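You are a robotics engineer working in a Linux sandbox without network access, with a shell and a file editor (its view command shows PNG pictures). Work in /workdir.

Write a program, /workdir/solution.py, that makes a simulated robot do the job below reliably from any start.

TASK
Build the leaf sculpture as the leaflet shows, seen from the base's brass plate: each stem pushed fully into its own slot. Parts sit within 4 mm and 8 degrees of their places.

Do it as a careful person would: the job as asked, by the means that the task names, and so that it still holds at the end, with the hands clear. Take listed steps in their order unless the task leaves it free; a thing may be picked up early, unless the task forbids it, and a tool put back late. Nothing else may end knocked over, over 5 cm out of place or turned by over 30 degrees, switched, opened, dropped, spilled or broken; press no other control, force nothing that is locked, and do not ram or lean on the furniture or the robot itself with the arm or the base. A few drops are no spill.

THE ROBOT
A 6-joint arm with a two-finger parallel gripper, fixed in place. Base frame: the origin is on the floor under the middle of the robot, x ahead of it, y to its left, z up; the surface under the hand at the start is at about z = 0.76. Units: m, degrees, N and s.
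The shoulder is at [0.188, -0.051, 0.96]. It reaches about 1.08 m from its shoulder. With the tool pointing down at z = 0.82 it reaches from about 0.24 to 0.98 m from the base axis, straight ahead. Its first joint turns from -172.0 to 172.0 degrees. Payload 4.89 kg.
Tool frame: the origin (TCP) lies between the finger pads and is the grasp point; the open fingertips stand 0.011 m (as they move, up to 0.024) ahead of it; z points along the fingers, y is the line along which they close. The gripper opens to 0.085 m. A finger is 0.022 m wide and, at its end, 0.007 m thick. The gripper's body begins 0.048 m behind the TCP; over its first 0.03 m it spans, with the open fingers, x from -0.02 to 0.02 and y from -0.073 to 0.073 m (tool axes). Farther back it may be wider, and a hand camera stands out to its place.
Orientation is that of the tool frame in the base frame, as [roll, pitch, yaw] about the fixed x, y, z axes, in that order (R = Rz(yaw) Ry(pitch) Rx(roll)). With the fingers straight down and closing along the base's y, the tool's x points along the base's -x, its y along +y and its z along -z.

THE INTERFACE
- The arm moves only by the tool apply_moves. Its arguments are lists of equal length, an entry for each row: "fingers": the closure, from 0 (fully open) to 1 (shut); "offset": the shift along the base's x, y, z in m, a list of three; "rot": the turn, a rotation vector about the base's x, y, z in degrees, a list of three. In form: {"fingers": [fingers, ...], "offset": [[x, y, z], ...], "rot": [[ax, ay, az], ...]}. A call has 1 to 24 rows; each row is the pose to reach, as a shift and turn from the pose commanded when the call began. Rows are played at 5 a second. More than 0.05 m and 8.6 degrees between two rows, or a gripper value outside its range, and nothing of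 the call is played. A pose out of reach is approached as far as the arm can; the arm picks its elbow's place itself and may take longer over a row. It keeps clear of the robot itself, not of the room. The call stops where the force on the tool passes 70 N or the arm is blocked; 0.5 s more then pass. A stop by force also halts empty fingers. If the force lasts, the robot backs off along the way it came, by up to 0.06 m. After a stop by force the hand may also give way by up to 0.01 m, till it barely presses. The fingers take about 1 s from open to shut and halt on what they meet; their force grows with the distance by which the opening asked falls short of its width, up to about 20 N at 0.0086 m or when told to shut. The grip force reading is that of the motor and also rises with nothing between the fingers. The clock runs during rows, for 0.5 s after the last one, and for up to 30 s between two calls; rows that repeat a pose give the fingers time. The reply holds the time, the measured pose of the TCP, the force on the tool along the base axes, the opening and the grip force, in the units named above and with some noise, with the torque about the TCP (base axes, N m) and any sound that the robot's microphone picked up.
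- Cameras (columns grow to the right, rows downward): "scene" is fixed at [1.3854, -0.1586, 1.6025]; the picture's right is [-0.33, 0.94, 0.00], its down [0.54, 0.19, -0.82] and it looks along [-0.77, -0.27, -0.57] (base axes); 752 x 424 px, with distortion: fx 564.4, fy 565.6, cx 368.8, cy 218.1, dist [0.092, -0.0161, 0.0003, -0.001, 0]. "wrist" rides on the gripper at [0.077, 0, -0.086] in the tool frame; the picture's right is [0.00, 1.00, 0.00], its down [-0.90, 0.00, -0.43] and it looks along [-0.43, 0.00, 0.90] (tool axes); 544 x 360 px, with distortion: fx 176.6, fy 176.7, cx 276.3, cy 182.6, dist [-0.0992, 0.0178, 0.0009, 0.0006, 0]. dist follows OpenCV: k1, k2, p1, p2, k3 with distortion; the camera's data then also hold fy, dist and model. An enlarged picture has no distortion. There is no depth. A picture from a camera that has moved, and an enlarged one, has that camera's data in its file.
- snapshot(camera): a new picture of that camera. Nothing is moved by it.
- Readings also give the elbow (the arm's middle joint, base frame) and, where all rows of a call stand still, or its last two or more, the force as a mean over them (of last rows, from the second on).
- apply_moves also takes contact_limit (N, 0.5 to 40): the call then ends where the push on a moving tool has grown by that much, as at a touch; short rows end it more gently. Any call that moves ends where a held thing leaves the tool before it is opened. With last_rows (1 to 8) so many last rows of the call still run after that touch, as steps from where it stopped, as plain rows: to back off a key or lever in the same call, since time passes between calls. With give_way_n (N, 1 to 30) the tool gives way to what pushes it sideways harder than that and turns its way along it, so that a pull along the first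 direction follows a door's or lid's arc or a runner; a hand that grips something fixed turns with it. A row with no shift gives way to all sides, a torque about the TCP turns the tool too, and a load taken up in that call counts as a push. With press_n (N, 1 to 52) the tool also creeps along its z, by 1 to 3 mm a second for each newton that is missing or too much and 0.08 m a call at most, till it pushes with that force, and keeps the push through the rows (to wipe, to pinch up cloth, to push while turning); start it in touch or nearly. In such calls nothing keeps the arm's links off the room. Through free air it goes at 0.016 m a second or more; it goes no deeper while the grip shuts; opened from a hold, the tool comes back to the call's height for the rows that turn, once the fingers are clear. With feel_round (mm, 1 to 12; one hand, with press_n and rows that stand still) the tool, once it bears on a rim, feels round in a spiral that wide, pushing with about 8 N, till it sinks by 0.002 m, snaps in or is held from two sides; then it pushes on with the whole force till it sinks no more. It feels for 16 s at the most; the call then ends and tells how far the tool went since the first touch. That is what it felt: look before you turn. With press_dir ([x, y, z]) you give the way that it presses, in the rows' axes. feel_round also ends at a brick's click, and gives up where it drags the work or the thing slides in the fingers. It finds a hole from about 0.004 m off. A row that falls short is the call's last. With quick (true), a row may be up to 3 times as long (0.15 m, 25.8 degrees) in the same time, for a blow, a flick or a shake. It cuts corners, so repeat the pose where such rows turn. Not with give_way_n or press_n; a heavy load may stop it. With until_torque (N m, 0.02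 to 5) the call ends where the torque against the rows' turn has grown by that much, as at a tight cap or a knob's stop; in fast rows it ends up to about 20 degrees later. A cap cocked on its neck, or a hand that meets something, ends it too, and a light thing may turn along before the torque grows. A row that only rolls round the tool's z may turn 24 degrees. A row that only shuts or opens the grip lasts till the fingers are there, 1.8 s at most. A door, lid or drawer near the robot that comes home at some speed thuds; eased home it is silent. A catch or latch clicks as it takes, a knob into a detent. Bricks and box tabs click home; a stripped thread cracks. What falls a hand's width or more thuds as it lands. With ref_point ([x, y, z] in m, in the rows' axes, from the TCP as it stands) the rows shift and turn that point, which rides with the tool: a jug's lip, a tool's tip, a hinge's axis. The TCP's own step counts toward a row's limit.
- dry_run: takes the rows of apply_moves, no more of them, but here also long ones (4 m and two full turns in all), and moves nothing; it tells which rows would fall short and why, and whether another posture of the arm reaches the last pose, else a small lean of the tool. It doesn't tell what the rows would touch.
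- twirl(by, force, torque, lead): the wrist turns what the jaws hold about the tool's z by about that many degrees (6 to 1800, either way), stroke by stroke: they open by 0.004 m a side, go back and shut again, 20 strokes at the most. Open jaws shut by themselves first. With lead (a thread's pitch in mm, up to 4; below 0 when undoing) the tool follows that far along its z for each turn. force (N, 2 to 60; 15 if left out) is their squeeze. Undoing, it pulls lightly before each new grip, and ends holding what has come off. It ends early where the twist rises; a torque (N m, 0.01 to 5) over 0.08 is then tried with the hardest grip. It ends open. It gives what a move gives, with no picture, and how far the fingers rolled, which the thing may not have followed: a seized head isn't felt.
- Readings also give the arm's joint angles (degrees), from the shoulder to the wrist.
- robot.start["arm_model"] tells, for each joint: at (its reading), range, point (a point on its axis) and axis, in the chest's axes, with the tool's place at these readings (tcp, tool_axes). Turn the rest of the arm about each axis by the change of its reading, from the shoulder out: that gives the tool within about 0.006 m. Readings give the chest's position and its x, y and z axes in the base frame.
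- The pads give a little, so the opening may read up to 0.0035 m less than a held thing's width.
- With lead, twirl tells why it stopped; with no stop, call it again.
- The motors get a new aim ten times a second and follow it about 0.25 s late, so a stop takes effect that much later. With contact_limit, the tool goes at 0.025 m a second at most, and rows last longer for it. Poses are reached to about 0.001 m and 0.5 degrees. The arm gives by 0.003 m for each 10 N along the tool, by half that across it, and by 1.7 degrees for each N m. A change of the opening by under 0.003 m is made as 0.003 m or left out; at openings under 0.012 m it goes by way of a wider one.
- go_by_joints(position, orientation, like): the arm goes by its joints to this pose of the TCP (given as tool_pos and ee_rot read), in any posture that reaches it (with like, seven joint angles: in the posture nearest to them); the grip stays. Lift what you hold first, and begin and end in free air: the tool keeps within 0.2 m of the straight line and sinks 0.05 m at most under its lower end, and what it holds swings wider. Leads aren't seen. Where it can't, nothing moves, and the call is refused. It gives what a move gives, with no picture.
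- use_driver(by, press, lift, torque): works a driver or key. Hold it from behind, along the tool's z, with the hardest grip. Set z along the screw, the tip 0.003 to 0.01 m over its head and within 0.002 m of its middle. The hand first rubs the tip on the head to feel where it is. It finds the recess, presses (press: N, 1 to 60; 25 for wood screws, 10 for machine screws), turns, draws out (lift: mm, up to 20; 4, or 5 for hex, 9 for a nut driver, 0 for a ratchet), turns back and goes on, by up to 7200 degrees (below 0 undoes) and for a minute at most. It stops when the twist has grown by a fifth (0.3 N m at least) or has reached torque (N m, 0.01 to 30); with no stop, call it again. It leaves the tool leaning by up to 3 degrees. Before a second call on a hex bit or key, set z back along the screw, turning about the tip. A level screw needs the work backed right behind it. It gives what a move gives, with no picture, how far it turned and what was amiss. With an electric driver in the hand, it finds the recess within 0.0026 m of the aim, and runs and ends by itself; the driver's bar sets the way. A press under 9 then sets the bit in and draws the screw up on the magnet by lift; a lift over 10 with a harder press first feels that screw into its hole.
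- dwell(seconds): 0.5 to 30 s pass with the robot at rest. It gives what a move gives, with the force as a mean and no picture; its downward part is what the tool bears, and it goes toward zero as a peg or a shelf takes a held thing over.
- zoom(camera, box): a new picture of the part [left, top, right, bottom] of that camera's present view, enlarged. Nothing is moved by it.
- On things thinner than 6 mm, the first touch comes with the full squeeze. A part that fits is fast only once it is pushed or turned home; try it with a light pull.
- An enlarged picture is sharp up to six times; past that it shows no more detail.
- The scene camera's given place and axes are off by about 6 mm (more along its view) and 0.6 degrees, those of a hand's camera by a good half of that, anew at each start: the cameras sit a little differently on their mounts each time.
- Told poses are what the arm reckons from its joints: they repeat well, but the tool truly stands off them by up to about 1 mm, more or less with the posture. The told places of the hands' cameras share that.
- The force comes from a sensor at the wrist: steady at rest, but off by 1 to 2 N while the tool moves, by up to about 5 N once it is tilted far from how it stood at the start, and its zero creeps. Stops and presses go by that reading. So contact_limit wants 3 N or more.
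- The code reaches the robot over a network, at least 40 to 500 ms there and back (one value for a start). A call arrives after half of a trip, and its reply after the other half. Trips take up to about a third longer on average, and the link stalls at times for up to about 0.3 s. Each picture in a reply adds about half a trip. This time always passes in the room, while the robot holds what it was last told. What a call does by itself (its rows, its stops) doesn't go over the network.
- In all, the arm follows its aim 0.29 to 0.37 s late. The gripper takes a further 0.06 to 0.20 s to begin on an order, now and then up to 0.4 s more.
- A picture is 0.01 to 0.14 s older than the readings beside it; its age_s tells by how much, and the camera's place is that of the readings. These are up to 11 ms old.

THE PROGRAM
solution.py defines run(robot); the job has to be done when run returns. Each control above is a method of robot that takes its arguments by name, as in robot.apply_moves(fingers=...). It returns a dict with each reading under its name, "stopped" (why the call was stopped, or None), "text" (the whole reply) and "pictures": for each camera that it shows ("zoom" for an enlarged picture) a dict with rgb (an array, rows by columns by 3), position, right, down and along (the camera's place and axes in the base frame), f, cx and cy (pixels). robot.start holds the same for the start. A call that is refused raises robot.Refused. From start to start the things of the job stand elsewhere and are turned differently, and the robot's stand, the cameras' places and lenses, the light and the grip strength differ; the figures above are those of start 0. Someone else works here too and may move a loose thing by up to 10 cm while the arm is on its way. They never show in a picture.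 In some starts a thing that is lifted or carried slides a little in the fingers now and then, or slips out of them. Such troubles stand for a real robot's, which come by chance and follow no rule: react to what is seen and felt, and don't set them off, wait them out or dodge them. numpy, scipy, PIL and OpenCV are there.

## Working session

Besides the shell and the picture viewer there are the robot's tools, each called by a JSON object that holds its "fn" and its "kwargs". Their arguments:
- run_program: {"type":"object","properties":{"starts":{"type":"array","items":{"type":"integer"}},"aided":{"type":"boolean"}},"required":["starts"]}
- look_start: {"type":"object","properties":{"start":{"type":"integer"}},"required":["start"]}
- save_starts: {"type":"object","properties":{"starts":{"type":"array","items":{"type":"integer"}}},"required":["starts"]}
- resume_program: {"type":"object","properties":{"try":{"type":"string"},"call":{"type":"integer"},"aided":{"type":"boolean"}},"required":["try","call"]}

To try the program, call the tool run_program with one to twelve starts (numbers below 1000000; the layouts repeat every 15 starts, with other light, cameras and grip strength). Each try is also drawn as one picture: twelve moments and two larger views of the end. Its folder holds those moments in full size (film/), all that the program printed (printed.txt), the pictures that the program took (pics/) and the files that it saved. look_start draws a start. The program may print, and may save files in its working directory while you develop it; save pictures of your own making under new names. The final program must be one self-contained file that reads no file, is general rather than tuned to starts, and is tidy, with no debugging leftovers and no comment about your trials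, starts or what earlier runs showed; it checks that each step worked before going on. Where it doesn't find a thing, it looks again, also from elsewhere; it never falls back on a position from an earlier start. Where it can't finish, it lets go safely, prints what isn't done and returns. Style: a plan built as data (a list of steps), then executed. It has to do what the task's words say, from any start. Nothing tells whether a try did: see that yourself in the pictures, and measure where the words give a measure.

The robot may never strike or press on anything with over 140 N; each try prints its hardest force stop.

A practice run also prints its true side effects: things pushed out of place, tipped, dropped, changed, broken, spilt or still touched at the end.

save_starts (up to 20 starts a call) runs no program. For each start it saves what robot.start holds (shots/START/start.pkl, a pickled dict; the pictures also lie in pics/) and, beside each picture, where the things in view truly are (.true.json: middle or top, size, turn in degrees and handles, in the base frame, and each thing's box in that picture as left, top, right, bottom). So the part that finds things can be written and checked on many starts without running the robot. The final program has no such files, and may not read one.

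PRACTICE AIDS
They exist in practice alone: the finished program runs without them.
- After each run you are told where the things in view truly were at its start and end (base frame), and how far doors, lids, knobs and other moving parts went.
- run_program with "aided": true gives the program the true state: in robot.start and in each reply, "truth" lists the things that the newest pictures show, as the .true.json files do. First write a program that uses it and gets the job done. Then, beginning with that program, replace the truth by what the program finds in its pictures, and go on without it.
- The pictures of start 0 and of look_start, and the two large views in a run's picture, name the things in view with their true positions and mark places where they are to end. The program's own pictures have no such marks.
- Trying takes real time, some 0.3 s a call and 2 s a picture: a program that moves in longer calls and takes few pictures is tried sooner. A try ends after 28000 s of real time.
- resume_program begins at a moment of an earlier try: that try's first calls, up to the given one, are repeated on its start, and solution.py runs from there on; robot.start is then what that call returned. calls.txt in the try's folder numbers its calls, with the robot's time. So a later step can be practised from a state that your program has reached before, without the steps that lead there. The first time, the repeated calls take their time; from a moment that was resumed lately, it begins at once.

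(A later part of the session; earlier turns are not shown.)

```bash
cd /workdir && cat src/e_boards.py src/f_stems.py
```

```text
# ---------------------------------------------------------------------------
# The sculpture's base and the packing block
# ---------------------------------------------------------------------------

TABLE = 0.76


def rectangle(half, spacing):
    """Points along a level rectangle, clear of its corners, and the way round at each."""
    corners = np.array([(1, -1, 0), (1, 1, 0), (-1, 1, 0), (-1, -1, 0), (1, -1, 0)]) * [*half, 0]
    points, ways = [], []
    for a, b in zip(corners, corners[1:]):
        shares = np.linspace(0.2, 0.8, 3) if spacing is None else \
            np.linspace(0.04, 0.96, int(np.linalg.norm(b - a) / spacing))
        points += [a + (b - a) * t for t in shares]
        ways += [unit(b - a)] * len(shares)
    return np.array(points), np.array(ways)


class Board:
    """A flat box with holes. Its frame is in the middle of its top, x along the holes' long sides."""

    shows_against_hand = False

    def __init__(self, size, holes, hole_size, pale):
        self.size, self.pose = np.array(size), None
        self.holes = np.array([(x, y, 0) for x, y in holes])
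        self.top = TABLE + size[2]
        rim, ways = rectangle(np.array(hole_size) / 2, None)
        self.points = (self.holes[:, None] + rim).reshape(-1, 3)
        self.ways = np.tile(ways, (len(self.holes), 1))
        self.which = np.repeat(np.arange(len(self.holes)), len(rim))
        if pale:
            rim, ways = rectangle(self.size[:2] / 2, 0.015)
            self.points, self.ways = np.vstack([self.points, rim]), np.vstack([self.ways, -ways])
            self.which = np.append(self.which, [-1] * len(rim))
        self.filled = set()

    def corners(self, margin=0.0):
        x, y, z = self.size
        return apply(self.pose, box((-x / 2 - margin, x / 2 + margin), (-y / 2 - margin, y / 2 + margin), (-z, 0)))

    def hides(self, eye, points):
        """Which of these points lie behind it, seen from the eye."""
        eye, points = apply(inverse(self.pose), eye), apply(inverse(self.pose), points)
        low, high = self.size * [-0.5, -0.5, -1], self.size * [0.5, 0.5, 0]
        ends = (np.array([low, high])[:, None] - eye) / (points - eye + 1e-12)
        return ends.min(0).max(1) < np.minimum(ends.max(0).min(1), 1)

    def outline(self, view):
        """Points of the rims, the pictured way from dark to light at each, and their holes' numbers."""
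        open_ = ~np.isin(self.which, list(self.filled))
        points = self.points[open_]
        a, b = (view.project(apply(self.pose, p))[0] for p in (points, points + 0.001 * self.ways[open_]))
        return points, unit((b - a)[:, ::-1] * [-1, 1] + 1e-9), self.which[open_]

    @staticmethod
    def contrast(view, lines, which):
        light = sample(view.rgb, lines).astype(np.float32) @ np.float32([0.2, 0.4, 0.4]) + 15
        rise = ndimage.uniform_filter1d(np.diff(np.log(light), axis=1), 9, axis=1, mode="constant") * 9
        return np.diff(light, axis=1), ramp(rise, 0.05, np.where(which < 0, 0.2, 0.4)[:, None])

    def match(self, spots, tolerance=0.004):
        """The pose that lays most holes on these spots, and about how many."""
        best = (0, None)
        if len(spots) < 2:
            return best
        tree, seen, holes = cKDTree(spots), spots @ [1, 1j], self.holes[:, :2] @ [1, 1j]
        gaps = seen[None] - seen[:, None]
        for one, other in itertools.combinations(holes, 2):
            a, b = np.nonzero(abs(abs(gaps) - abs(other - one)) < tolerance)
            if len(a) and 0.06 < abs(other - one) < 0.135:
                spin = np.exp(1j * np.angle(gaps[a, b] / (other - one)))
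                middle = (seen[a] + seen[b]) / 2 - spin * (one + other) / 2
                laid = middle[:, None] + spin[:, None] * holes
                misses = tree.query(np.stack([laid.real, laid.imag], -1))[0]
                scores = np.exp(-(misses / (1.5 * tolerance)) ** 2).sum(1)
                k = scores.argmax()
                if scores[k] > best[0]:
                    best = scores[k], pose([middle[k].real, middle[k].imag, self.top],
                                           turn(UP, np.degrees(np.angle(spin[k]))))
        return best

    def trace(self, views):
        """The pose near its last one at which these views show a pale rectangle of its size."""
        chart = Chart(self.pose[:3, 3], 0.36, 0.003)
        pale = np.zeros(chart.size[::-1], np.float32)
        for view in views:
            r, _, b = np.moveaxis(np.log((view.rgb + np.float32(8)) / (view.camera.table_colour + 8)), -1, 0)
            pale += view.on_plane((ramp(b - r, 0.1, 0.3) * ramp(b, -0.3, 0) - 0.5) * view.clear, chart, self.top)
        cells = (np.indices((141, 141)).T - 70) * chart.step
        trials = []
        for angle in range(-60, 61, 2):
            rotation = turn(UP, angle) @ self.pose[:3, :3]
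            outside = (abs(cells @ rotation[:2, :2]) - self.size[:2] / 2).max(2)
            pattern = np.float32(outside < 0) - (abs(outside - 0.0075) < 0.0075)
            _, score, _, cell = cv2.minMaxLoc(cv2.matchTemplate(pale, pattern, cv2.TM_CCORR))
            trials.append((score, pose([*chart.places(np.add(cell, 70)), self.top], rotation)))
        return max(trials, key=lambda trial: trial[0])[1]


def sculpture_base():
    """Its -y side, along the row of five slots, bears the plate; slot 0 is the leftmost from there."""
    slots = [((k - 4) * 0.04, 0.012 if k % 2 else -0.012) for k in range(9)]
    return Board((0.38, 0.07, 0.032), slots, (0.0126, 0.0076), pale=True)


def packing_block():
    return Board((0.2, 0.2, 0.024), itertools.product((-0.065, 0, 0.065), repeat=2), (0.0136, 0.0086), pale=False)


def dark_spots(views, chart, z):
    """Where these views show small dark spots, taken to lie at the height z."""
    spots = [np.zeros((0, 2))]
    patch = np.ones((int(0.018 / chart.step) | 1,) * 2)
    circle = np.array([heading(a)[:2] for a in range(0, 360, 20)]) * 0.0135 / chart.step
    for view in views:
        light = view.on_plane(np.log(view.rgb[..., :2].mean(2, dtype=np.float32) + 12), chart, z)
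        seen = cv2.erode(view.on_plane(view.clear * 255, chart, z), patch) > 250
        dark = cv2.GaussianBlur(cv2.morphologyEx(light, cv2.MORPH_BLACKHAT, patch), (0, 0), 0.002 / chart.step)
        cells = np.argwhere((dark == cv2.dilate(dark, patch)) & (dark > 0.2) & seen)[:, ::-1]
        if len(cells):
            ring = sample(light, cells[:, None] + circle)
            middle = sample(cv2.GaussianBlur(light, (0, 0), 0.0015 / chart.step), cells)
            alone = (ring.min(1) - middle > 0.15) & (np.ptp(ring, axis=1) < 0.8 * (np.median(ring, 1) - middle))
            spots.append(chart.places(cells[alone]))
    return np.vstack(spots)


def slid(t, three):
    """A level pose, shifted in x and y and turned about its middle (in radians)."""
    return pose(t[:3, 3] + [*three[:2], 0], turn(UP, np.degrees(three[2])) @ t[:3, :3])


def agreement(thing, views, within):
    """How many points of its outline lie on edges in these views, and how many could be seen."""
    edges = [Edges(thing, view, 3 * within) for view in views]
    return sum(e.hits(within).sum() for e in edges), sum(len(e.weight) for e in edges)


def register(board, views, reaches, play):
    """Bring a board and these views into line; play is about how far the board may have shifted."""
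    first, told = board.pose, [view.told for view in views]

    def place(x):
        board.pose = slid(first, x)
        for k, view in enumerate(views, 1):
            view.told = shifted(told[k - 1], x[3 * k:3 * k + 3])

    settle([(board, view) for view in views], place, [play, play, 4 * play] + [0.0005] * 3 * len(views), reaches)
    hits, seen = agreement(board, views, 0.0008)
    return hits / (seen + 5)


def sighted_holes(boards, view, within):
    """The numbers of the boards' holes that the view shows, and their pixels; it may be off by within."""
    holes = np.vstack([apply(board.pose, board.holes) for board in boards])
    z = holes[:, 2].mean()
    spots = dark_spots([view], Chart(holes, within + 0.02, 0.0012), z)
    eye = view.pose[:3, 3]
    expected = (eye + (holes - eye) * (eye[2] - z) / (eye[2] - holes[:, 2:]))[:, :2]
    shifts = (spots[:, None] - expected).reshape(-1, 2)
    shifts = shifts[np.linalg.norm(shifts, axis=1) < within]
    if not len(shifts):
        return np.zeros(0, int), np.zeros((0, 2))
    misses, nearest = cKDTree(spots).query(expected + shifts[:, None])
    k = np.exp(-(misses / 0.008) ** 2).sum(1).argmax()
    paired = np.flatnonzero(misses[k] < 0.012)
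    return paired, view.project(np.insert(spots[nearest[k, paired]], 2, z, axis=1))[0]


def calibrate(camera, boards, views, within, free):
    """Correct a camera's told pose from its views of the boards; with free, their poses too."""
    spread = np.array([0.01] * 3 + [0.02] * 3 + [0.01, 0.01, 0.05] * len(boards) * free)
    sightings = [sighted_holes(boards, view, within) for view in views]

    def placer():
        error, poses = camera.error, [board.pose for board in boards]

        def place(x):
            camera.error = error @ nudge(x[:6])
            for k, board in enumerate(boards if free else ()):
                board.pose = slid(poses[k], x[6 + 3 * k:])
        return place

    def misses(x, place):
        place(x)
        holes = np.vstack([apply(board.pose, board.holes) for board in boards])
        return np.concatenate([x / spread] + [(view.project(holes[which])[0] - pixels).ravel()
                                              for view, (which, pixels) in zip(views, sightings)])

    place = placer()
    place(least_squares(misses, 0 * spread, x_scale=spread, loss="soft_l1", args=(place,)).x)
    for block in boards[1:] if free else ():
        square_up(block, views)
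    settle(list(itertools.product(boards, views)), placer(), spread, (0.003, 0.002, 0.0015, 0.001, 0.001))


def square_up(block, views):
    """The block's pattern repeats each quarter turn, but its holes are oblong."""
    trials = []
    for block.pose in (block.pose, slid(block.pose, (0, 0, np.pi / 2))):
        trials.append((agreement(block, views, 0.0008)[0], block.pose))
    block.pose = max(trials, key=lambda trial: trial[0])[1]


# ---------------------------------------------------------------------------
# Stems. A stem's frame is at the tip of its tenon: z runs up to the leaf, x across the leaf.
# ---------------------------------------------------------------------------

LENGTHS = {"short": 0.099, "medium": 0.144, "tall": 0.189}
COLOURS = ("gold", "green", "black")
TENON, COLLAR_TOP, SHANK_RADIUS, LEAF = 0.016, 0.020, 0.003, 0.056
SEEN, WELL_SEEN = 0.33, 0.55
LEAF_PROFILE = np.array([(0, 5), (5, 10.5), (10, 14.3), (16, 17), (23, 18), (30, 17), (38, 14), (46, 9.3),
                         (52, 5), (56, 2)]) / 1000


@lru_cache(maxsize=None)
def stem_parts(length):
    """Tenon, collar, shank and leaf, each as the corners of a convex solid."""
    ring = [SHANK_RADIUS * heading(a)[:2] for a in np.arange(0, 360, 22.5)]
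    return (np.vstack([box((-0.005, 0.005), (-0.0025, 0.0025), (0,)),
                       box((-0.006, 0.006), (-0.0035, 0.0035), (0.001, TENON))]),
            box((-0.009, 0.009), (-0.0065, 0.0065), (TENON, COLLAR_TOP)),
            np.array([(x, y, z) for x, y in ring for z in (COLLAR_TOP, length - LEAF + 0.002)]),
            np.vstack([box((-half, half), (-0.002, 0.002), (length - LEAF + z,)) for z, half in LEAF_PROFILE]))


@lru_cache(maxsize=None)
def stem_beads(length):
    """Points within a stem, how thick it is round each, and which of them lie in the shank."""
    base = length - LEAF
    blade = [(x, 0, base + z, 0.002) for z in np.linspace(0.002, LEAF - 0.002, 13)
             for half in [np.interp(z, *LEAF_PROFILE.T) - 0.002] for x in np.linspace(-half, half, 5)]
    tenon = [(*p, 0.0035) for p in box((-0.003, 0.003), (0,), (0.0035, 0.008, 0.013))]
    collar = [(*p, 0.002) for p in box((-0.0075, 0, 0.0075), (-0.005, 0, 0.005), (0.018,))]
    shank = [(0, 0, z, SHANK_RADIUS) for z in np.arange(COLLAR_TOP + 0.003, base, 0.003)]
    beads = np.array(tenon + collar + blade + shank)
    return beads[:, :3], beads[:, 3], np.arange(len(beads)) >= len(beads) - len(shank)


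def shades(view, boards):
    """How much each pixel looks like each colour, like gold that may be glaring, and like bare wood (0 to 255)."""
    if view.shades is None:
        r, g, b = np.moveaxis(np.log((view.rgb + np.float32(8)) / (view.camera.table_colour + 8)), -1, 0)
        base, block = (view.cover([board.corners()], 0.001) for board in boards)
        green = ramp(g - r, 0.3, 0.55)
        warm = ramp(g, -1.5, -1.0) * (1 - ramp(g - r, 0.22, 0.35))
        gold = ramp(g - b + 0.15 * np.minimum(g, 0.4), 0.27, 0.42) * warm
        black = ramp(2.5 * (b - g) - g, 0.55, 0.9) * (1 - green)
        bright = ramp(view.rgb[..., 1] + np.float32(0), 200, 235) * ramp(g, 0.15, 0.3)
        yellow = ramp(g - b + 0.3 * np.minimum(g, 0), 0.08, 0.2) * warm
        glare = np.where(block, bright * ramp(b - g, 0.1, 0.2), np.maximum(yellow, bright * (1 - base)))
        shiny = np.maximum(gold, 0.7 * glare)
        wood = (1 - ramp(b - g, 0.08, 0.15)) * (1 - ramp(g - r, 0.2, 0.3)) * ramp(g, -1.6, -1.2) * (1 - gold)
        bare = np.where(base | block, 1 - np.max([gold, green, black], 0), wood)
        view.shades = {name: (255 * share).astype(np.uint8) for name, share in
                       dict(gold=gold, green=green, black=black, shiny=shiny, bare=bare).items()}
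    return view.shades


class Stem:
    def __init__(self, size, colour, boards, at=None):
        self.size, self.colour, self.boards, self.pose = size, colour, boards, at
        self.length, self.name = LENGTHS[size], f"{size} {colour}"
        self.shows_against_hand = colour != "black"
        self.slot, self.failed, self.unsuited = None, set(), set()

    @property
    def beads(self):
        return apply(self.pose, stem_beads(self.length)[0])

    def shift_from(self, other):
        """How far its ends lie from where they would be at another pose."""
        ends = [0 * UP, self.length * UP]
        return np.linalg.norm(apply(self.pose, ends) - apply(other, ends), axis=1).max()

    def hole_in(self, board):
        """The number of the hole that it stands in, or None."""
        if self.pose is None or not is_upright(self.pose):
            return None
        misses = apply(inverse(board.pose), self.pose[:3, 3]) + TENON * UP - board.holes
        return next(iter(np.flatnonzero(np.all(abs(misses) < [0.005, 0.005, 0.012], axis=1))), None)

    def is_home(self):
        """Whether it stands upright and fully down in its slot."""
        if self.slot is None or self.hole_in(self.boards[0]) != self.slot:
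            return False
        off = inverse(seat(self.boards[0], self.slot)) @ self.pose
        return off[2, 3] < 0.002 and off[2, 2] > 0.997 and abs(off[0, 0]) > 0.95

    def outline(self, view):
        """Points of its silhouette, the pictured way outward at each, and the parts' numbers."""
        hulls = []
        for part in stem_parts(self.length):
            pixels, depth = view.project(apply(self.pose, part))
            order = cv2.convexHull(pixels.astype(np.float32), returnPoints=False)[:, 0]
            order = np.append(order, order[0])
            sides = np.diff(pixels[order], axis=0)
            hulls.append((part[order], pixels[order], unit(sides[:, ::-1] * [1, -1] + 1e-9)))
        pixels_per_mm = 0.001 * view.f / depth.mean()
        found = []
        for k, (corners, pixels, normals) in enumerate(hulls):
            walked = np.append(0, np.linalg.norm(np.diff(pixels, axis=0), axis=1).cumsum())
            count = int(np.clip(walked[-1] / pixels_per_mm / (1.5, 1.5, 3.5, 3.0)[k], 4, 80))
            at = np.interp((np.arange(count) + 0.5) / count * walked[-1], walked, np.arange(len(walked)))
            side, share = at.astype(int), (at % 1)[:, None]
            spots = pixels[side] * (1 - share) + pixels[side + 1] * share + 1.2 * pixels_per_mm * normals[side]
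            bare = np.all([(spots @ n.T - (p[:-1] * n).sum(1)).max(1) > 0.3 * pixels_per_mm for _, p, n in hulls], 0)
            points = corners[side] * (1 - share) + corners[side + 1] * share
            found.append((points[bare], normals[side][bare], np.full(bare.sum(), k)))
        points, normals, parts = (np.concatenate(column) for column in zip(*found))
        seen = ~np.any([board.hides(view.pose[:3, 3], apply(self.pose, points)) for board in self.boards], axis=0)
        return points[seen], normals[seen], parts[seen]

    def contrast(self, view, lines, parts):
        """How sharply the colour changes along lines that lead out of it, and where that is its edge."""
        looks = shades(view, self.boards)
        own = sample(looks[self.colour], lines) / np.float32(255)
        lit = sample(looks["shiny"], lines) / np.float32(255) if self.colour == "gold" else own
        within = ndimage.uniform_filter1d(lit, 5, axis=1, origin=2)[:, :-1]
        beyond = ndimage.uniform_filter1d(0.7 * own + 0.3 * lit, 5, axis=1, origin=-2)[:, 1:]
        colours = sample(view.rgb, lines) + np.float32(8)
        change = np.diff(np.sqrt(colours + 22), axis=1)
        step = np.linalg.norm(ndimage.uniform_filter1d(change, 7, axis=1), axis=2) * 7
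        trust = ramp(within - beyond, 0.15, 0.55) * ramp(step, 0.5, 1.5)
        if self.colour == "black":  # in deep shade the wood is black too, but warmer and still lighter
            red, _, blue = np.moveaxis(ndimage.uniform_filter1d(np.diff(np.log(colours), axis=1), 9, axis=1) * 9, 2, 0)
            trust = np.maximum(trust, ramp(within, 0.4, 0.8) * ramp(2 * red - blue, 0.2, 0.5))
        return np.linalg.norm(ndimage.gaussian_filter1d(change, 0.7, axis=1), axis=2), trust

    def support(self, views):
        """How well these views bear out its foot, shank and leaf, from 0 to 1."""
        hits, counts = np.zeros(3), np.zeros(3)
        for view in views:
            edges = Edges(self, view, 0.002)
            part = np.maximum(edges.marks - 1, 0)
            hits += np.bincount(part, edges.hits(0.0006), 3)
            counts += np.bincount(part, minlength=3)
        shares = (hits + 6 * hits.sum() / (counts.sum() + 15)) / (counts + 6)
        return 0.7 * shares.mean() + 0.3 * shares.min()

    def fit(self, views, spread=(0.01, 0.01, 0.01, 0.2, 0.2, 0.5), pivot=None):
        """Bring its pose into line with these views and tell how well they bear it out.

        spread is how far it may be off, along and about the axes of the pivot, a pose in its own frame.
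        """
        pivot = pose(UP * self.length / 2) if pivot is None else pivot
        first = self.pose @ pivot

        def place(x):
            self.pose = first @ nudge(x) @ inverse(pivot)

        settle([(self, view) for view in views], place, spread, (0.004, 0.003, 0.002, 0.0015, 0.001))
        return self.support(views)


def is_upright(at):
    return at[2, 2] > 0.9


def seat(board, hole):
    """The pose of a stem that is pushed home in this hole."""
    return board.pose @ pose(board.holes[hole] - TENON * UP)


def layers(views, images, boards, chart, heights):
    """For each height, the sum of the views' images there, leaving out what the boards hide."""
    for z in heights:
        total = np.zeros((*chart.size[::-1], images[0].shape[2]), np.uint16)
        for view, image in zip(views, images):
            plane, eye = view.on_plane(image, chart, z), view.pose[:3, 3]
            for board in (b for b in boards if b.top > z):
                top = board.corners()[1::2]
                shadow = chart.cells(np.vstack([top, eye + (top - eye) * (eye[2] - z) / (eye[2] - board.top)]))
                cv2.fillConvexPoly(plane, cv2.convexHull(shadow.round().astype(np.int32)), (0, 0, 0, 0))
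            total += plane
        yield total


@lru_cache(maxsize=None)
def probes(length):
    """Points in and just outside a stem, and weights that add up to 1 inside and -1 outside."""
    base, around = length - LEAF, [heading(a) for a in range(0, 360, 90)]
    blade = [(side * half, 0, base + z) for z, half in LEAF_PROFILE[[2, 4, 6]] for side in (-1, 1)]
    groups = [
        (0.3, [(x, 0, z) for x in (-0.003, 0.003) for z in (0.003, 0.011)] + [(-0.007, 0, 0.018), (0.007, 0, 0.018)]),
        (0.3, [UP * z for z in np.linspace(0.024, base, 7)]),
        (0.4, [p - np.sign(p[0]) * 0.004 * EX for p in np.array(blade)] + [UP * (length - z) for z in (0.005, 0.03)]),
        (-0.15, [UP * -0.005, UP * -0.009]),
        (-0.15, [0.011 * way + 0.007 * UP for way in around]),
        (-0.35, [0.009 * way + UP * z for way in around for z in np.linspace(0.027, base - 0.004, 3)]),
        (-0.35, [p + np.sign(p[0]) * 0.005 * EX for p in np.array(blade)] + [UP * (length + 0.006)])]
    return (np.vstack([points for _, points in groups]).astype(np.float32),
            np.concatenate([[weight / len(points)] * len(points) for weight, points in groups]).astype(np.float32))


class ColourVolume:
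    """For each small cube over the table, how well the views agree that it has a stem's colour."""

    STEP, HEIGHT = 0.002, 0.22

    def __init__(self, views, boards, area):
        self.chart = Chart(area, 0.0, self.STEP)
        self.origin = np.float32([*self.chart.corner, TABLE - self.STEP / 2])
        images = []
        for view in views:
            looks = shades(view, boards)
            against = 90 + 0.65 * np.minimum(looks["bare"], 255 - looks["shiny"])
            images.append(np.dstack([looks["shiny"], looks["green"], looks["black"], against.astype(np.uint8)])
                          * view.clear[..., None])
        heights = self.origin[2] + np.arange(1, self.HEIGHT / self.STEP) * self.STEP
        self.cubes = np.zeros((3, len(heights) + 2, *self.chart.size[::-1]), np.uint8)
        for k, total in enumerate(layers(views, images, boards, self.chart, heights), 1):
            total = total[1:-1, 1:-1].astype(np.float32)
            share = total[..., :3] / (0.65 * total[..., :3] + total[..., 3:] + 200)
            self.cubes[:, k, 1:-1, 1:-1] = np.moveaxis(255 * ramp(share, 0.25, 0.8), 2, 0)
        self.random = np.random.default_rng(0)

    def values(self, colour, points):
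        cubes = self.cubes[COLOURS.index(colour)]
        x, y, z = np.moveaxis(((points - self.origin) / self.STEP + 0.5).astype(np.int32), -1, 0)
        return cubes.ravel()[np.ravel_multi_index((z, y, x), cubes.shape, mode="clip")] / np.float32(255)

    def seeds(self, colour):
        """Points of this colour, chiefly on thin things."""
        cubes = np.argwhere(self.cubes[COLOURS.index(colour)] > 110)
        cubes = cubes[self.random.permutation(len(cubes))[:150000]]
        points = self.origin + cubes[:, ::-1].astype(np.float32) * self.STEP
        ring = np.float32([0.01 * heading(a) for a in range(0, 360, 45)])
        thin = self.values(colour, points) - self.values(colour, points[:, None] + ring).mean(1)
        return points[self.random.random(len(points)) < ramp(thin, 0.1, 0.7) ** 2][:3000]

    def scores(self, stem, guesses):
        """A guess holds the places of the tenon's tip and the leaf's tip and the way across the leaf."""
        points, weights = probes(stem.length)
        z = unit(guesses[:, 1] - guesses[:, 0])
        y = unit(np.cross(z, guesses[:, 2]))
        frames = np.stack([np.cross(y, z), y, z], 1)
        feet = guesses[:, :2].mean(1) - z * stem.length / 2
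        return self.values(stem.colour, feet[:, None] + points @ frames) @ weights, feet, frames

    def candidates(self, stem, seeds, count):
        """The likeliest poses of a stem."""
        random = self.random
        pairs = cKDTree(seeds).query_pairs(stem.length, output_type="ndarray")
        pairs = pairs[np.linalg.norm(seeds[pairs[:, 0]] - seeds[pairs[:, 1]], axis=1) > 0.3 * stem.length]
        if not len(pairs):
            return []
        a, b = seeds[random.permuted(pairs[random.integers(len(pairs), size=60000)], axis=1).T]
        way = unit(b - a)
        foot = a - way * (random.random((len(a), 1)) ** 2 * (stem.length - np.linalg.norm(b - a, axis=1)[:, None]))
        across = np.cross(way, UP) + random.normal(size=way.shape) * random.choice([0.05, 1], (len(a), 1))
        guesses = np.stack([foot, foot + way * stem.length, unit(across)], 1).astype(np.float32)
        scores = self.scores(stem, guesses)[0]
        for keep, apart, reaches in ((150, 0.008, (4, 4, 3, 3, 2)), (25, 0.012, (4, 3, 2, 2, 1, 1)), (count, 0.02, ())):
            order, kept = np.argsort(-scores)[:3000], []
            while len(order) and len(kept) < keep:
                kept.append(order[0])
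                order = order[abs(guesses[order, :2] - guesses[order[0], :2]).max((1, 2)) > apart]
            guesses, scores = guesses[kept], scores[kept]
            for reach in reaches:
                noise = random.normal(size=(len(kept), 40, 3, 3)) * random.random((len(kept), 40, 3, 1))
                tries = (guesses[:, None] + noise * [[0.001], [0.001], [0.2]] * reach).astype(np.float32)
                tries[:, 0] = guesses
                tries[:, :, 2] = unit(tries[:, :, 2])
                trial = self.scores(stem, tries.reshape(-1, 3, 3))[0].reshape(len(kept), -1)
                guesses, scores = tries[np.arange(len(kept)), trial.argmax(1)], trial.max(1)
        return self.likely(stem, guesses, 0.15)

    def standing(self, stem):
        """The poses in the boards' holes that it may have."""
        seats = [seat(board, k) for board in stem.boards for k in range(len(board.holes))]
        guesses = [(at[:3, 3], at[:3, 3] + stem.length * UP + sway, at[:3, 0]) for at in seats
                   for sway in 0.06 * stem.length * box((-1, 0, 1), (-1, 0, 1), (0,))]
        guesses = np.array(guesses).reshape(len(seats), 9, 3, 3)
        best = self.scores(stem, guesses.reshape(-1, 3, 3))[0].reshape(-1, 9).argmax(1)
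        return self.likely(stem, guesses[np.arange(len(seats)), best], 0.25)

    def likely(self, stem, guesses, least):
        scores, feet, frames = self.scores(stem, guesses)
        return [pose(foot, frame.T) for score, foot, frame in zip(scores, feet, frames) if score > least]


def find_stems(stems, views, area, known=()):
    """Give each of these stems its pose within the area, or None; the known stems are elsewhere."""
    volume = ColourVolume(views, stems[0].boards, area)
    for colour in COLOURS:
        group, choices = [stem for stem in stems if stem.colour == colour], []
        others = [(stem, stem.pose) for stem in known if stem.colour == colour]
        seeds = volume.seeds(colour)
        for stem in group:
            choices.append([(SEEN, None)])
            last = [] if stem.pose is None else [stem.pose]
            for stem.pose in last + volume.standing(stem) + volume.candidates(stem, seeds, 5):
                near = [view for view in views if view.shows(view.project(stem.beads)[0]).any()]
                if near:
                    choices[-1].append((stem.fit(near), stem.pose))

        def distinct(choice):
            placed = others + [(stem, at) for stem, (_, at) in zip(group, choice) if at is not None]
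            ends = [apply(at, [UP * 0.01, UP * (stem.length - 0.03)]) for stem, at in placed]
            return all(np.linalg.norm(a - b, axis=1).min() > 0.008 for a, b in itertools.combinations(ends, 2))

        best = max(filter(distinct, itertools.product(*choices)), key=lambda choice: sum(c[0] for c in choice),
                   default=[(SEEN, None)] * len(group))
        for stem, (stem.quality, stem.pose) in zip(group, best):
            pass
```

```bash
cd /workdir && cat src/g_map.py src/h_eyes.py src/i_space.py
```

```text
# ---------------------------------------------------------------------------
# The table and whatever else stands on it
# ---------------------------------------------------------------------------

class DepthMap:
    """The depths seen in two views, of which the second was taken a little farther to the right."""

    def __init__(self, one, other):
        baseline = other.pose[:3, 3] - one.pose[:3, 3]
        ahead = one.pose[:3, 2] - unit(baseline) * (unit(baseline) @ one.pose[:3, 2])
        self.view = copy.copy(one)
        self.view.told = pose(one.pose[:3, 3], axes(ahead, baseline)) @ inverse(one.camera.error)
        self.view.f, self.view.centre, self.view.size = one.f * 0.75, one.centre * 0.75, tuple(
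            int(k * 0.75) for k in one.size)
        greys, seen = [], []
        for view in (one, other):
            warp = self.view.lens @ self.view.pose[:3, :3].T @ view.pose[:3, :3] @ np.linalg.inv(view.lens)
            grey = (np.sqrt(cv2.GaussianBlur(view.rgb, (0, 0), 0.7).mean(2)) * 15.9).astype(np.uint8)
            greys.append(np.pad(cv2.warpPerspective(grey, warp, self.view.size), ((0, 0), (96, 0))))
            seen.append(cv2.erode(cv2.warpPerspective(view.clear, warp, self.view.size), np.ones((7, 7))))
        matcher = cv2.StereoSGBM_create(minDisparity=0, numDisparities=96, blockSize=7, P1=300, P2=3000,
                                        disp12MaxDiff=1, uniquenessRatio=12, speckleWindowSize=300,
                                        speckleRange=1, preFilterCap=31)
        shift = matcher.compute(*greys)[:, 96:].astype(np.float32) / 16
        rows, columns = np.indices(shift.shape)
        partner = np.clip(columns - shift.round().astype(int), 0, shift.shape[1] - 1)
        shift *= (shift > 2) * seen[0] * seen[1][rows, partner] * (partner > 0)
        shift = cv2.dilate(shift, np.ones((5, 5)))
        self.view.clear = (shift > 0).astype(np.uint8)
        self.depths = self.view.f * np.linalg.norm(baseline) / np.maximum(shift, 1e-3)

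    def gaps(self, points):
        """How far behind each point the surface seen through it lies; nan where none was seen."""
        pixels, depths = self.view.project(points)
        seen = self.view.shows(pixels)
        columns, rows = pixels.round().astype(int).T * seen
        return np.where(seen, self.depths[rows, columns] - depths, np.nan)


class Clutter:
    """Where the table is, and the heights of all on it but the stems and the boards.

    Space is free where a view shows bare wood through it or a depth map shows something behind it.
    """

    STEP, HEIGHT = 0.004, 0.36

    def __init__(self, views, depth_maps, boards, stems, area):
        self.chart = chart = Chart(area, 0.0, self.STEP)
        self.table = self.find_table(depth_maps, boards)
        images = []
        for view in views:
            known = view.cover([apply(s.pose, part) for s in stems for part in stem_parts(s.length)], 0.003)
            bare = cv2.medianBlur(shades(view, boards)["bare"], 5)
            images.append(np.dstack([bare, 255 - bare]) * (view.clear & (1 - known))[..., None])
        heights = np.arange(1.5, self.HEIGHT / self.STEP, dtype=np.float32) * self.STEP
        free, strange = np.moveaxis(list(layers(views, images, boards, chart, TABLE + heights)), 3, 0)
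        solid = (free < 130 + strange // 6) & (strange > 400)
        cubes = np.argwhere(solid)
        points = np.column_stack([chart.places(cubes[:, :0:-1]), TABLE + heights[cubes[:, 0]]])
        gaps = np.array([depth_map.gaps(points) for depth_map in depth_maps])
        surface = np.zeros_like(solid)
        surface[tuple(cubes.T)] = (abs(gaps) < 0.01).sum(0) > 1
        solid[tuple(cubes.T)] = (gaps > 0.015).sum(0) <= (abs(gaps) < 0.015).sum(0) // 2
        borne = np.cumsum(~solid, axis=0) <= 4
        solid = ndimage.binary_opening(solid & (borne | surface), np.ones((1, 3, 3)))
        labels = ndimage.label(solid)[0]
        solid &= np.isin(labels, np.unique(labels[:4, ndimage.binary_dilation(self.table, iterations=8)]))
        self.heights = (solid * (heights + self.STEP / 2)[:, None, None]).max(0)
        self.heights *= ndimage.binary_dilation(self.table, iterations=15)

    def find_table(self, depth_maps, boards):
        cells = np.indices(self.chart.size[::-1]).reshape(2, -1).T[:, ::-1]
        gaps = np.array([m.gaps(np.insert(self.chart.places(cells), 2, TABLE, axis=1)) for m in depth_maps])
        level = ((gaps < 0.04).sum(0) > (gaps > 0.1).sum(0)).reshape(self.chart.size[::-1]).astype(np.uint8)
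        for step, width in ((cv2.MORPH_CLOSE, 7), (cv2.MORPH_OPEN, 25)):
            level = cv2.morphologyEx(level, step, np.ones((width, width)))
        for board in boards:
            cv2.fillConvexPoly(level, cv2.convexHull(self.chart.cells(board.corners()).astype(np.int32)), 1)
        return ndimage.binary_fill_holes(level)


class Eyes:
    """Takes views, leaving out what the robot itself hides."""

    def __init__(self, robot, arm):
        self.robot, self.arm = robot, arm
        self.scene, self.wrist = (Camera(name, robot.start["pictures"][name]) for name in ("scene", "wrist"))
        self.mount = inverse(arm.pose) @ told_pose(self.wrist.first)

    def take(self, camera, boxes):
        view = View(camera, [self.robot.zoom(camera=camera.name, box=box_)["pictures"]["zoom"] for box_ in boxes])
        view.leave_out(self.arm, links=camera is self.scene)
        return view

    def wide(self, camera):
        if camera is self.scene:
            return self.take(camera, [camera.window(camera.size * (u, v), 1.9)
                                      for u in (0.25, 0.75) for v in (0.25, 0.75)])
        return self.take(camera, [camera.window(camera.size * (u, v), 2.7)
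                                  for u in (0.335, 0.68) for v in (0.2, 0.54)])

    def close(self, camera, points, detail, most=4):
        """A view of these points, with pixels as small as detail if so many pictures allow it."""
        told = told_pose(camera.first) if camera is self.scene else self.arm.pose @ self.mount
        distance = np.linalg.norm(np.mean(points, axis=0) - told[:3, 3])
        for zoom in np.clip(distance / detail / camera.first["f"], 1.5, 6) * 0.9 ** np.arange(14):
            boxes = camera.windows(told, points, max(zoom, 1.2))
            if len(boxes) <= most:
                break
        return self.take(camera, boxes[:most])


# ---------------------------------------------------------------------------
# Grasps, and the room that the robot has for them
# ---------------------------------------------------------------------------

STAND_OFF, LIFT, CLIMB_STEP = 0.045, 0.04, 0.02


@lru_cache(maxsize=None)
def hand_points(opening):
    """Points on the fingers, and on the rest of the hand."""
    def skin(parts, spacing):
        points = np.vstack([np.linspace(a, b, int(np.linalg.norm(b - a) / spacing) + 2) for part in parts
                            for face in part[ConvexHull(part).simplices] for a, b in itertools.combinations(face, 2)])
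        return points[np.unique((points / spacing).round(), axis=0, return_index=True)[1]]

    parts = [part * [1, side, 1] for part in finger_parts(opening) for side in (1, -1)]
    return np.vstack([skin(parts[:4], 0.005), *parts[:4]]), skin(parts[4:] + body_parts(), 0.012)


@dataclass(frozen=True, eq=False)
class Grasp:
    tool: np.ndarray  # the tool's pose in the stem's frame
    width: float  # of what comes between the pads
    spare: float  # how much shallower it may be
    cost: float
    key: tuple
    grounded: bool = False  # whether the fingertips are to go down till they touch

    @property
    def manner(self):
        return self.key[0], *self.key[3:]

    def opening(self, margin):
        return round(self.width + (0.012 if margin > 0.002 else 0.007), 3)


def pinch(place, roll, pitch, flip, depth):
    """The tool's pose in a stem's frame, with the pads' foremost corner so deep past its axis at this place.

    The fingers close across the leaf at roll 0 and lean over it at a pitch above 0; with flip 1 the
    camera is on the tenon's side.
    """
    side, sine, cosine = heading(roll + 90), np.sin(np.radians(pitch)), np.cos(np.radians(pitch))
    z, x = -side * cosine - UP * sine, side * sine - UP * cosine
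    tips = UP * place - side * depth + np.sign(pitch) * PAD_HALF_WIDTH * x
    return pose(tips - z * fingertip(0.006), axes(z, flip * x))


def flange_pinch(roll, offset, flip):
    """The tool's pose in a stem's frame, to pinch the collar by its faces with the fingertips on the tenon."""
    side, across = heading(roll + 90), heading(roll)
    tips = UP * (TENON + COLLAR_TOP) / 2 + side * (abs(side) @ [0.006, 0.0035, 0]) + across * offset
    return pose(tips + side * fingertip(0.004), axes(-side, flip * across))


@lru_cache(maxsize=None)
def shank_places(length, roll, pitch, depth):
    """Places on the shank where the pads fit between collar and leaf, with the play at each."""
    points, radii, shank = stem_beads(length)
    places = np.arange(COLLAR_TOP + 0.002, length - LEAF, 0.001)
    moved = (points[~shank] - places[:, None, None] * UP).reshape(-1, 3)
    gaps = [hand_gaps(pinch(0, roll, pitch, 1, depth), opening, moved, np.tile(radii[~shank], len(places)))
            for opening in (0.006, 0.018)]
    play = np.min(gaps, axis=(0, 1)).reshape(len(places), -1).min(1)
    good = np.flatnonzero(play >= max(min(play.max() - 0.0002, 0.004), 0.0012))
    if not len(good):
        return []
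    count = int(np.ptp(places[good]) / 0.012) + 1
    chosen = good[np.linspace(0, len(good) - 1, count).astype(int)] if count > 1 else good[[len(good) // 2]]
    return list(zip(places[chosen], play[chosen]))


@lru_cache(maxsize=None)
def grasps_at_roll(length, roll, upright):
    """The ways to hold a stem with the fingers closing along this direction."""
    kinds = []
    askew = abs((roll + 45) % 90 - 45)
    flat = abs((roll + 90) % 180 - 90) < 45
    for pitch, depth in itertools.product((45, 35, 55, 25, 65, 0, -20, -35, -50), (0.008, 0.005)):
        for place, play in shank_places(length, roll, pitch, depth):
            cost = abs(pitch - 45) / 40 + 8 * abs(place - 0.4 * length) + 100 * max(0.004 - play, 0) + (depth < 0.006) / 5
            kinds.append(("shank", place, pitch, depth, 0.006, depth - 0.0025, cost))
    if askew < 16 and not flat:
        for pitch in (90, 70, 50) if upright else (0, 25, -25, 45):
            depth = 0.011 if upright else 0.008
            kinds.append(("leaf", length - 0.03, pitch, depth, 0.004, depth + 0.008, 1.0 + abs(pitch - 90) / 90))
    if askew < 21 and not upright:
        for pitch in (0, 25, -25):
            width = 0.018 if flat else 0.013
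            kinds.append(("collar", 0.017 + pitch / 5000, pitch, 0.006, width, 0.006, 2.5 + abs(pitch) / 50))
            if flat:
                kinds.append(("edges", length - 0.033, pitch, 0.006, 0.036, 0.0055, 3.5 + abs(pitch) / 50))
    grasps = []
    for flip in (1, -1):
        grasps += [Grasp(pinch(place, roll, pitch, flip, depth), width, spare, cost + (flip < 0) / 2,
                         (kind, round(place / 0.025), round(roll / 90), pitch, flip))
                   for kind, place, pitch, depth, width, spare, cost in kinds]
        corner = np.sign(heading(roll + 90)) * [0.009, 0.0065, 0] @ heading(roll)
        for offset in () if upright else (0, 0.009, -0.009):
            if askew < 6 or offset * corner >= 0:
                grasps.append(Grasp(flange_pinch(roll, offset, flip), 0.004, 0.0005, 4.5 + 50 * abs(offset),
                                    ("flange", offset, round(roll / 90), 0, flip), grounded=True))
    points, radii, _ = stem_beads(length)
    return [grasp for grasp in grasps if hand_gaps(grasp.tool, grasp.width, points, radii)[1].min() > 0.002]


def grasps_for(stem, at):
    """The ways to hold a stem that lies or stands so, the better first."""
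    upright = is_upright(at)
    level = 0 if upright else 5 * round((bearing(at[2, :2]) - 90) / 5)
    rolls = [q + k for q in range(0, 360, 90) for k in (0, 20, -20)] if upright else (0, 10, -10, 20, -20)
    grasps = [replace(grasp, cost=grasp.cost + abs((roll + 45) % 90 - 45) / 12)
              for roll in rolls for grasp in grasps_at_roll(stem.length, (level + roll) % 360, upright)]
    return sorted(grasps, key=lambda grasp: grasp.cost)


class Space:
    """The room that boards, clutter and some stems leave, less a margin."""

    STEP = 0.0015

    def __init__(self, kinematics, clutter, boards, stems, margin):
        self.kinematics, self.margin, self.spare, self.boards = kinematics, margin, 700 * margin, boards
        coarse = clutter.chart
        self.chart = Chart([coarse.corner, coarse.places(np.array(coarse.size) - 1)], 0.0, self.STEP)
        things = cv2.warpAffine(clutter.heights, np.eye(2, 3) * coarse.step / self.STEP, self.chart.size,
                                flags=cv2.INTER_NEAREST)
        ground = np.zeros_like(things)
        for board in boards:
            outline = cv2.convexHull(self.chart.cells(board.corners()).round().astype(np.int32))
            cv2.fillConvexPoly(ground, outline, board.size[2])
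        beads = np.vstack([np.zeros((0, 5))] + [
            np.column_stack([apply(s.pose, points), radii, np.full(len(radii), is_upright(s.pose))])
            for s in stems for points, radii, _ in [stem_beads(s.length)]])
        self.beads, tops = beads[:, :3], np.zeros_like(things)
        high = (beads[:, 4] > 0) | (beads[:, 2] > TABLE + 0.05)
        self.points, self.radii = beads[high, :3], beads[high, 3]
        for heights, some in ((tops, beads[high]), (ground, beads[~high])):
            for way in [0 * UP] + [heading(a) for a in range(0, 360, 45)]:
                rims = some[:, :3] + (some[:, 3:4] - self.STEP / 2) * way
                np.maximum.at(heights, self.index(rims), some[:, 2] + some[:, 3] - TABLE)
        self.fine = self.grown(np.maximum(ground, things + 0.003 * (things > 0)), margin)
        self.rough = np.maximum(self.grown(ground, 0.003 + margin), self.grown(things, 0.006 + 2 * margin))
        self.all = np.max([ground, things, tops], axis=0)
        self.wide, self.far = self.grown(self.all, 0.012 + 2 * margin), self.grown(self.all, 0.06)

    def grown(self, heights, margin):
        cells = int(margin / self.STEP + 0.5)
        shape = cv2.MORPH_ELLIPSE if cells < 6 else cv2.MORPH_RECT
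        return cv2.dilate(heights, cv2.getStructuringElement(shape, (2 * cells + 1,) * 2))

    def index(self, points):
        cells = np.clip(self.chart.cells(points) + 0.5, 0, np.array(self.chart.size) - 1).astype(int)
        return cells[..., 1], cells[..., 0]

    def above(self, heights, points):
        """How far these points keep above a map of heights."""
        return (points[..., 2] - TABLE - heights[self.index(points)]).min(-1)

    def arm_clear(self, tool, spare=None):
        q = self.kinematics.joints(tool, self.spare if spare is None else spare)
        if q is None:
            return False
        places = self.kinematics.chain(q)[0][2:]
        return self.above(self.far, np.linspace(places[:-1], places[1:], 5).reshape(-1, 3)) > 0.06

    def hand_clear(self, tool, opening, upwards=0.0):
        """Whether there is room for the hand at this pose, and for so far above it."""
        fingers, body = (apply(tool, points) for points in hand_points(opening))
        if self.above(self.fine, fingers) < 0 or self.above(self.rough, body) < 0.003 + self.margin:
            return False
        rises = np.arange(0, upwards + 0.001, 0.012)
        points = (self.points - rises[:, None, None] * UP).reshape(-1, 3)
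        near = np.linalg.norm(points - apply(tool, -0.07 * UP), axis=1) < 0.14
        if near.any():
            fingers, body = hand_gaps(tool, opening, points[near], np.tile(self.radii, len(rises))[near])
            if fingers.min() < self.margin or body.min() < self.margin + 0.001:
                return False
        return self.arm_clear(tool)

    def sunk(self, tool, opening):
        """How far the tool would have to rise for its fingers to clear what lies under them."""
        return 0.0005 - self.above(self.fine, apply(tool, hand_points(opening)[0]))

    def workable(self, tool, grasp):
        """Whether the open hand can come and go along its axis, and the shut one from above."""
        opening = grasp.opening(self.margin)
        return (all(self.hand_clear(tool @ pose(-k * UP), opening) for k in (0, STAND_OFF / 2, STAND_OFF))
                and self.arm_clear(shifted(tool, LIFT * UP))
                and self.hand_clear(tool, grasp.width, 0.16)
                and self.hand_clear(tool @ pose(-STAND_OFF * UP), opening, 0.16))

    def fitted(self, at, grasp):
        """This grasp on a stem at this pose, made as shallow as it has to be; or None."""
        tool = at @ grasp.tool
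        rise = max(self.sunk(tool, grasp.opening(self.margin)), 0)
        if rise > grasp.spare or not self.workable(shifted(tool, rise * UP), grasp):
            return None
        return replace(grasp, tool=inverse(at) @ shifted(tool, rise * UP), grounded=grasp.grounded or rise > 0)

    def stem_clear(self, stem, at):
        """Whether a stem can be lowered to stand at this pose."""
        points = apply(at, stem_beads(stem.length)[0])[:, :2]
        return not len(self.beads) or cKDTree(self.beads[:, :2]).query(points)[0].min() > 0.006

    def load_clear(self, points):
        near = len(self.points) and cKDTree(self.points).query(points)[0].min() < 0.008 + self.margin
        return not near and self.above(self.rough, points) > 0.004

    def climb(self, tool, opening, load):
        """Poses that lead up from this one, as straight and as far as there is room and reach."""
        poses, out = [tool], bearing(tool[:3, 3] - self.kinematics.origin)
        sways = [0 * UP] + [far * heading(out + angle) for far in (0.008, 0.016, 0.03) for angle in (180, 0, 90, 270)]
        while poses[-1][2, 3] < TABLE + 0.55:
            for sway in sways:
                step = self.kinematics.off_mast(shifted(poses[-1], sway + CLIMB_STEP * UP), self.spare)
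                plumb = not len(load) or np.linalg.norm((step - tool)[:2, 3]) < 0.003
                if (is_near(step, poses[-1], Arm.ROW_SHIFT, Arm.ROW_TURN) and self.hand_clear(step, opening)
                        and (plumb or self.load_clear(apply(step, load)))):
                    poses.append(step)
                    break
            else:
                break
        return poses

    def route(self, arm, a, b, opening, load):
        """Poses to go along from a to b, as low as is safe, with these points in the hand; or None."""
        body = np.vstack([*hand_points(opening), load])
        climbs = [self.climb(end, opening, load) for end in (a, b)]

        def is_high(tool):
            return self.above(self.wide, apply(tool, body)) > 0.008 + 2 * self.margin

        for z in np.arange(max(a[2, 3], b[2, 3]), max(climb[-1][2, 3] for climb in climbs) + 0.01, CLIMB_STEP):
            up, down = ([step for step in climb if step[2, 3] < z + CLIMB_STEP / 2] for climb in climbs)
            if is_high(up[-1]) and is_high(down[-1]):
                for rows in arm.ways(up[-1], down[-1]):
                    if all(map(is_high, rows)) and all(self.arm_clear(row, 0.0) for row in rows[1:-1]):
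                        return up[1:] + up[-1:] + rows[1::2] + down[-1:] + down[::-1]
        return None
```

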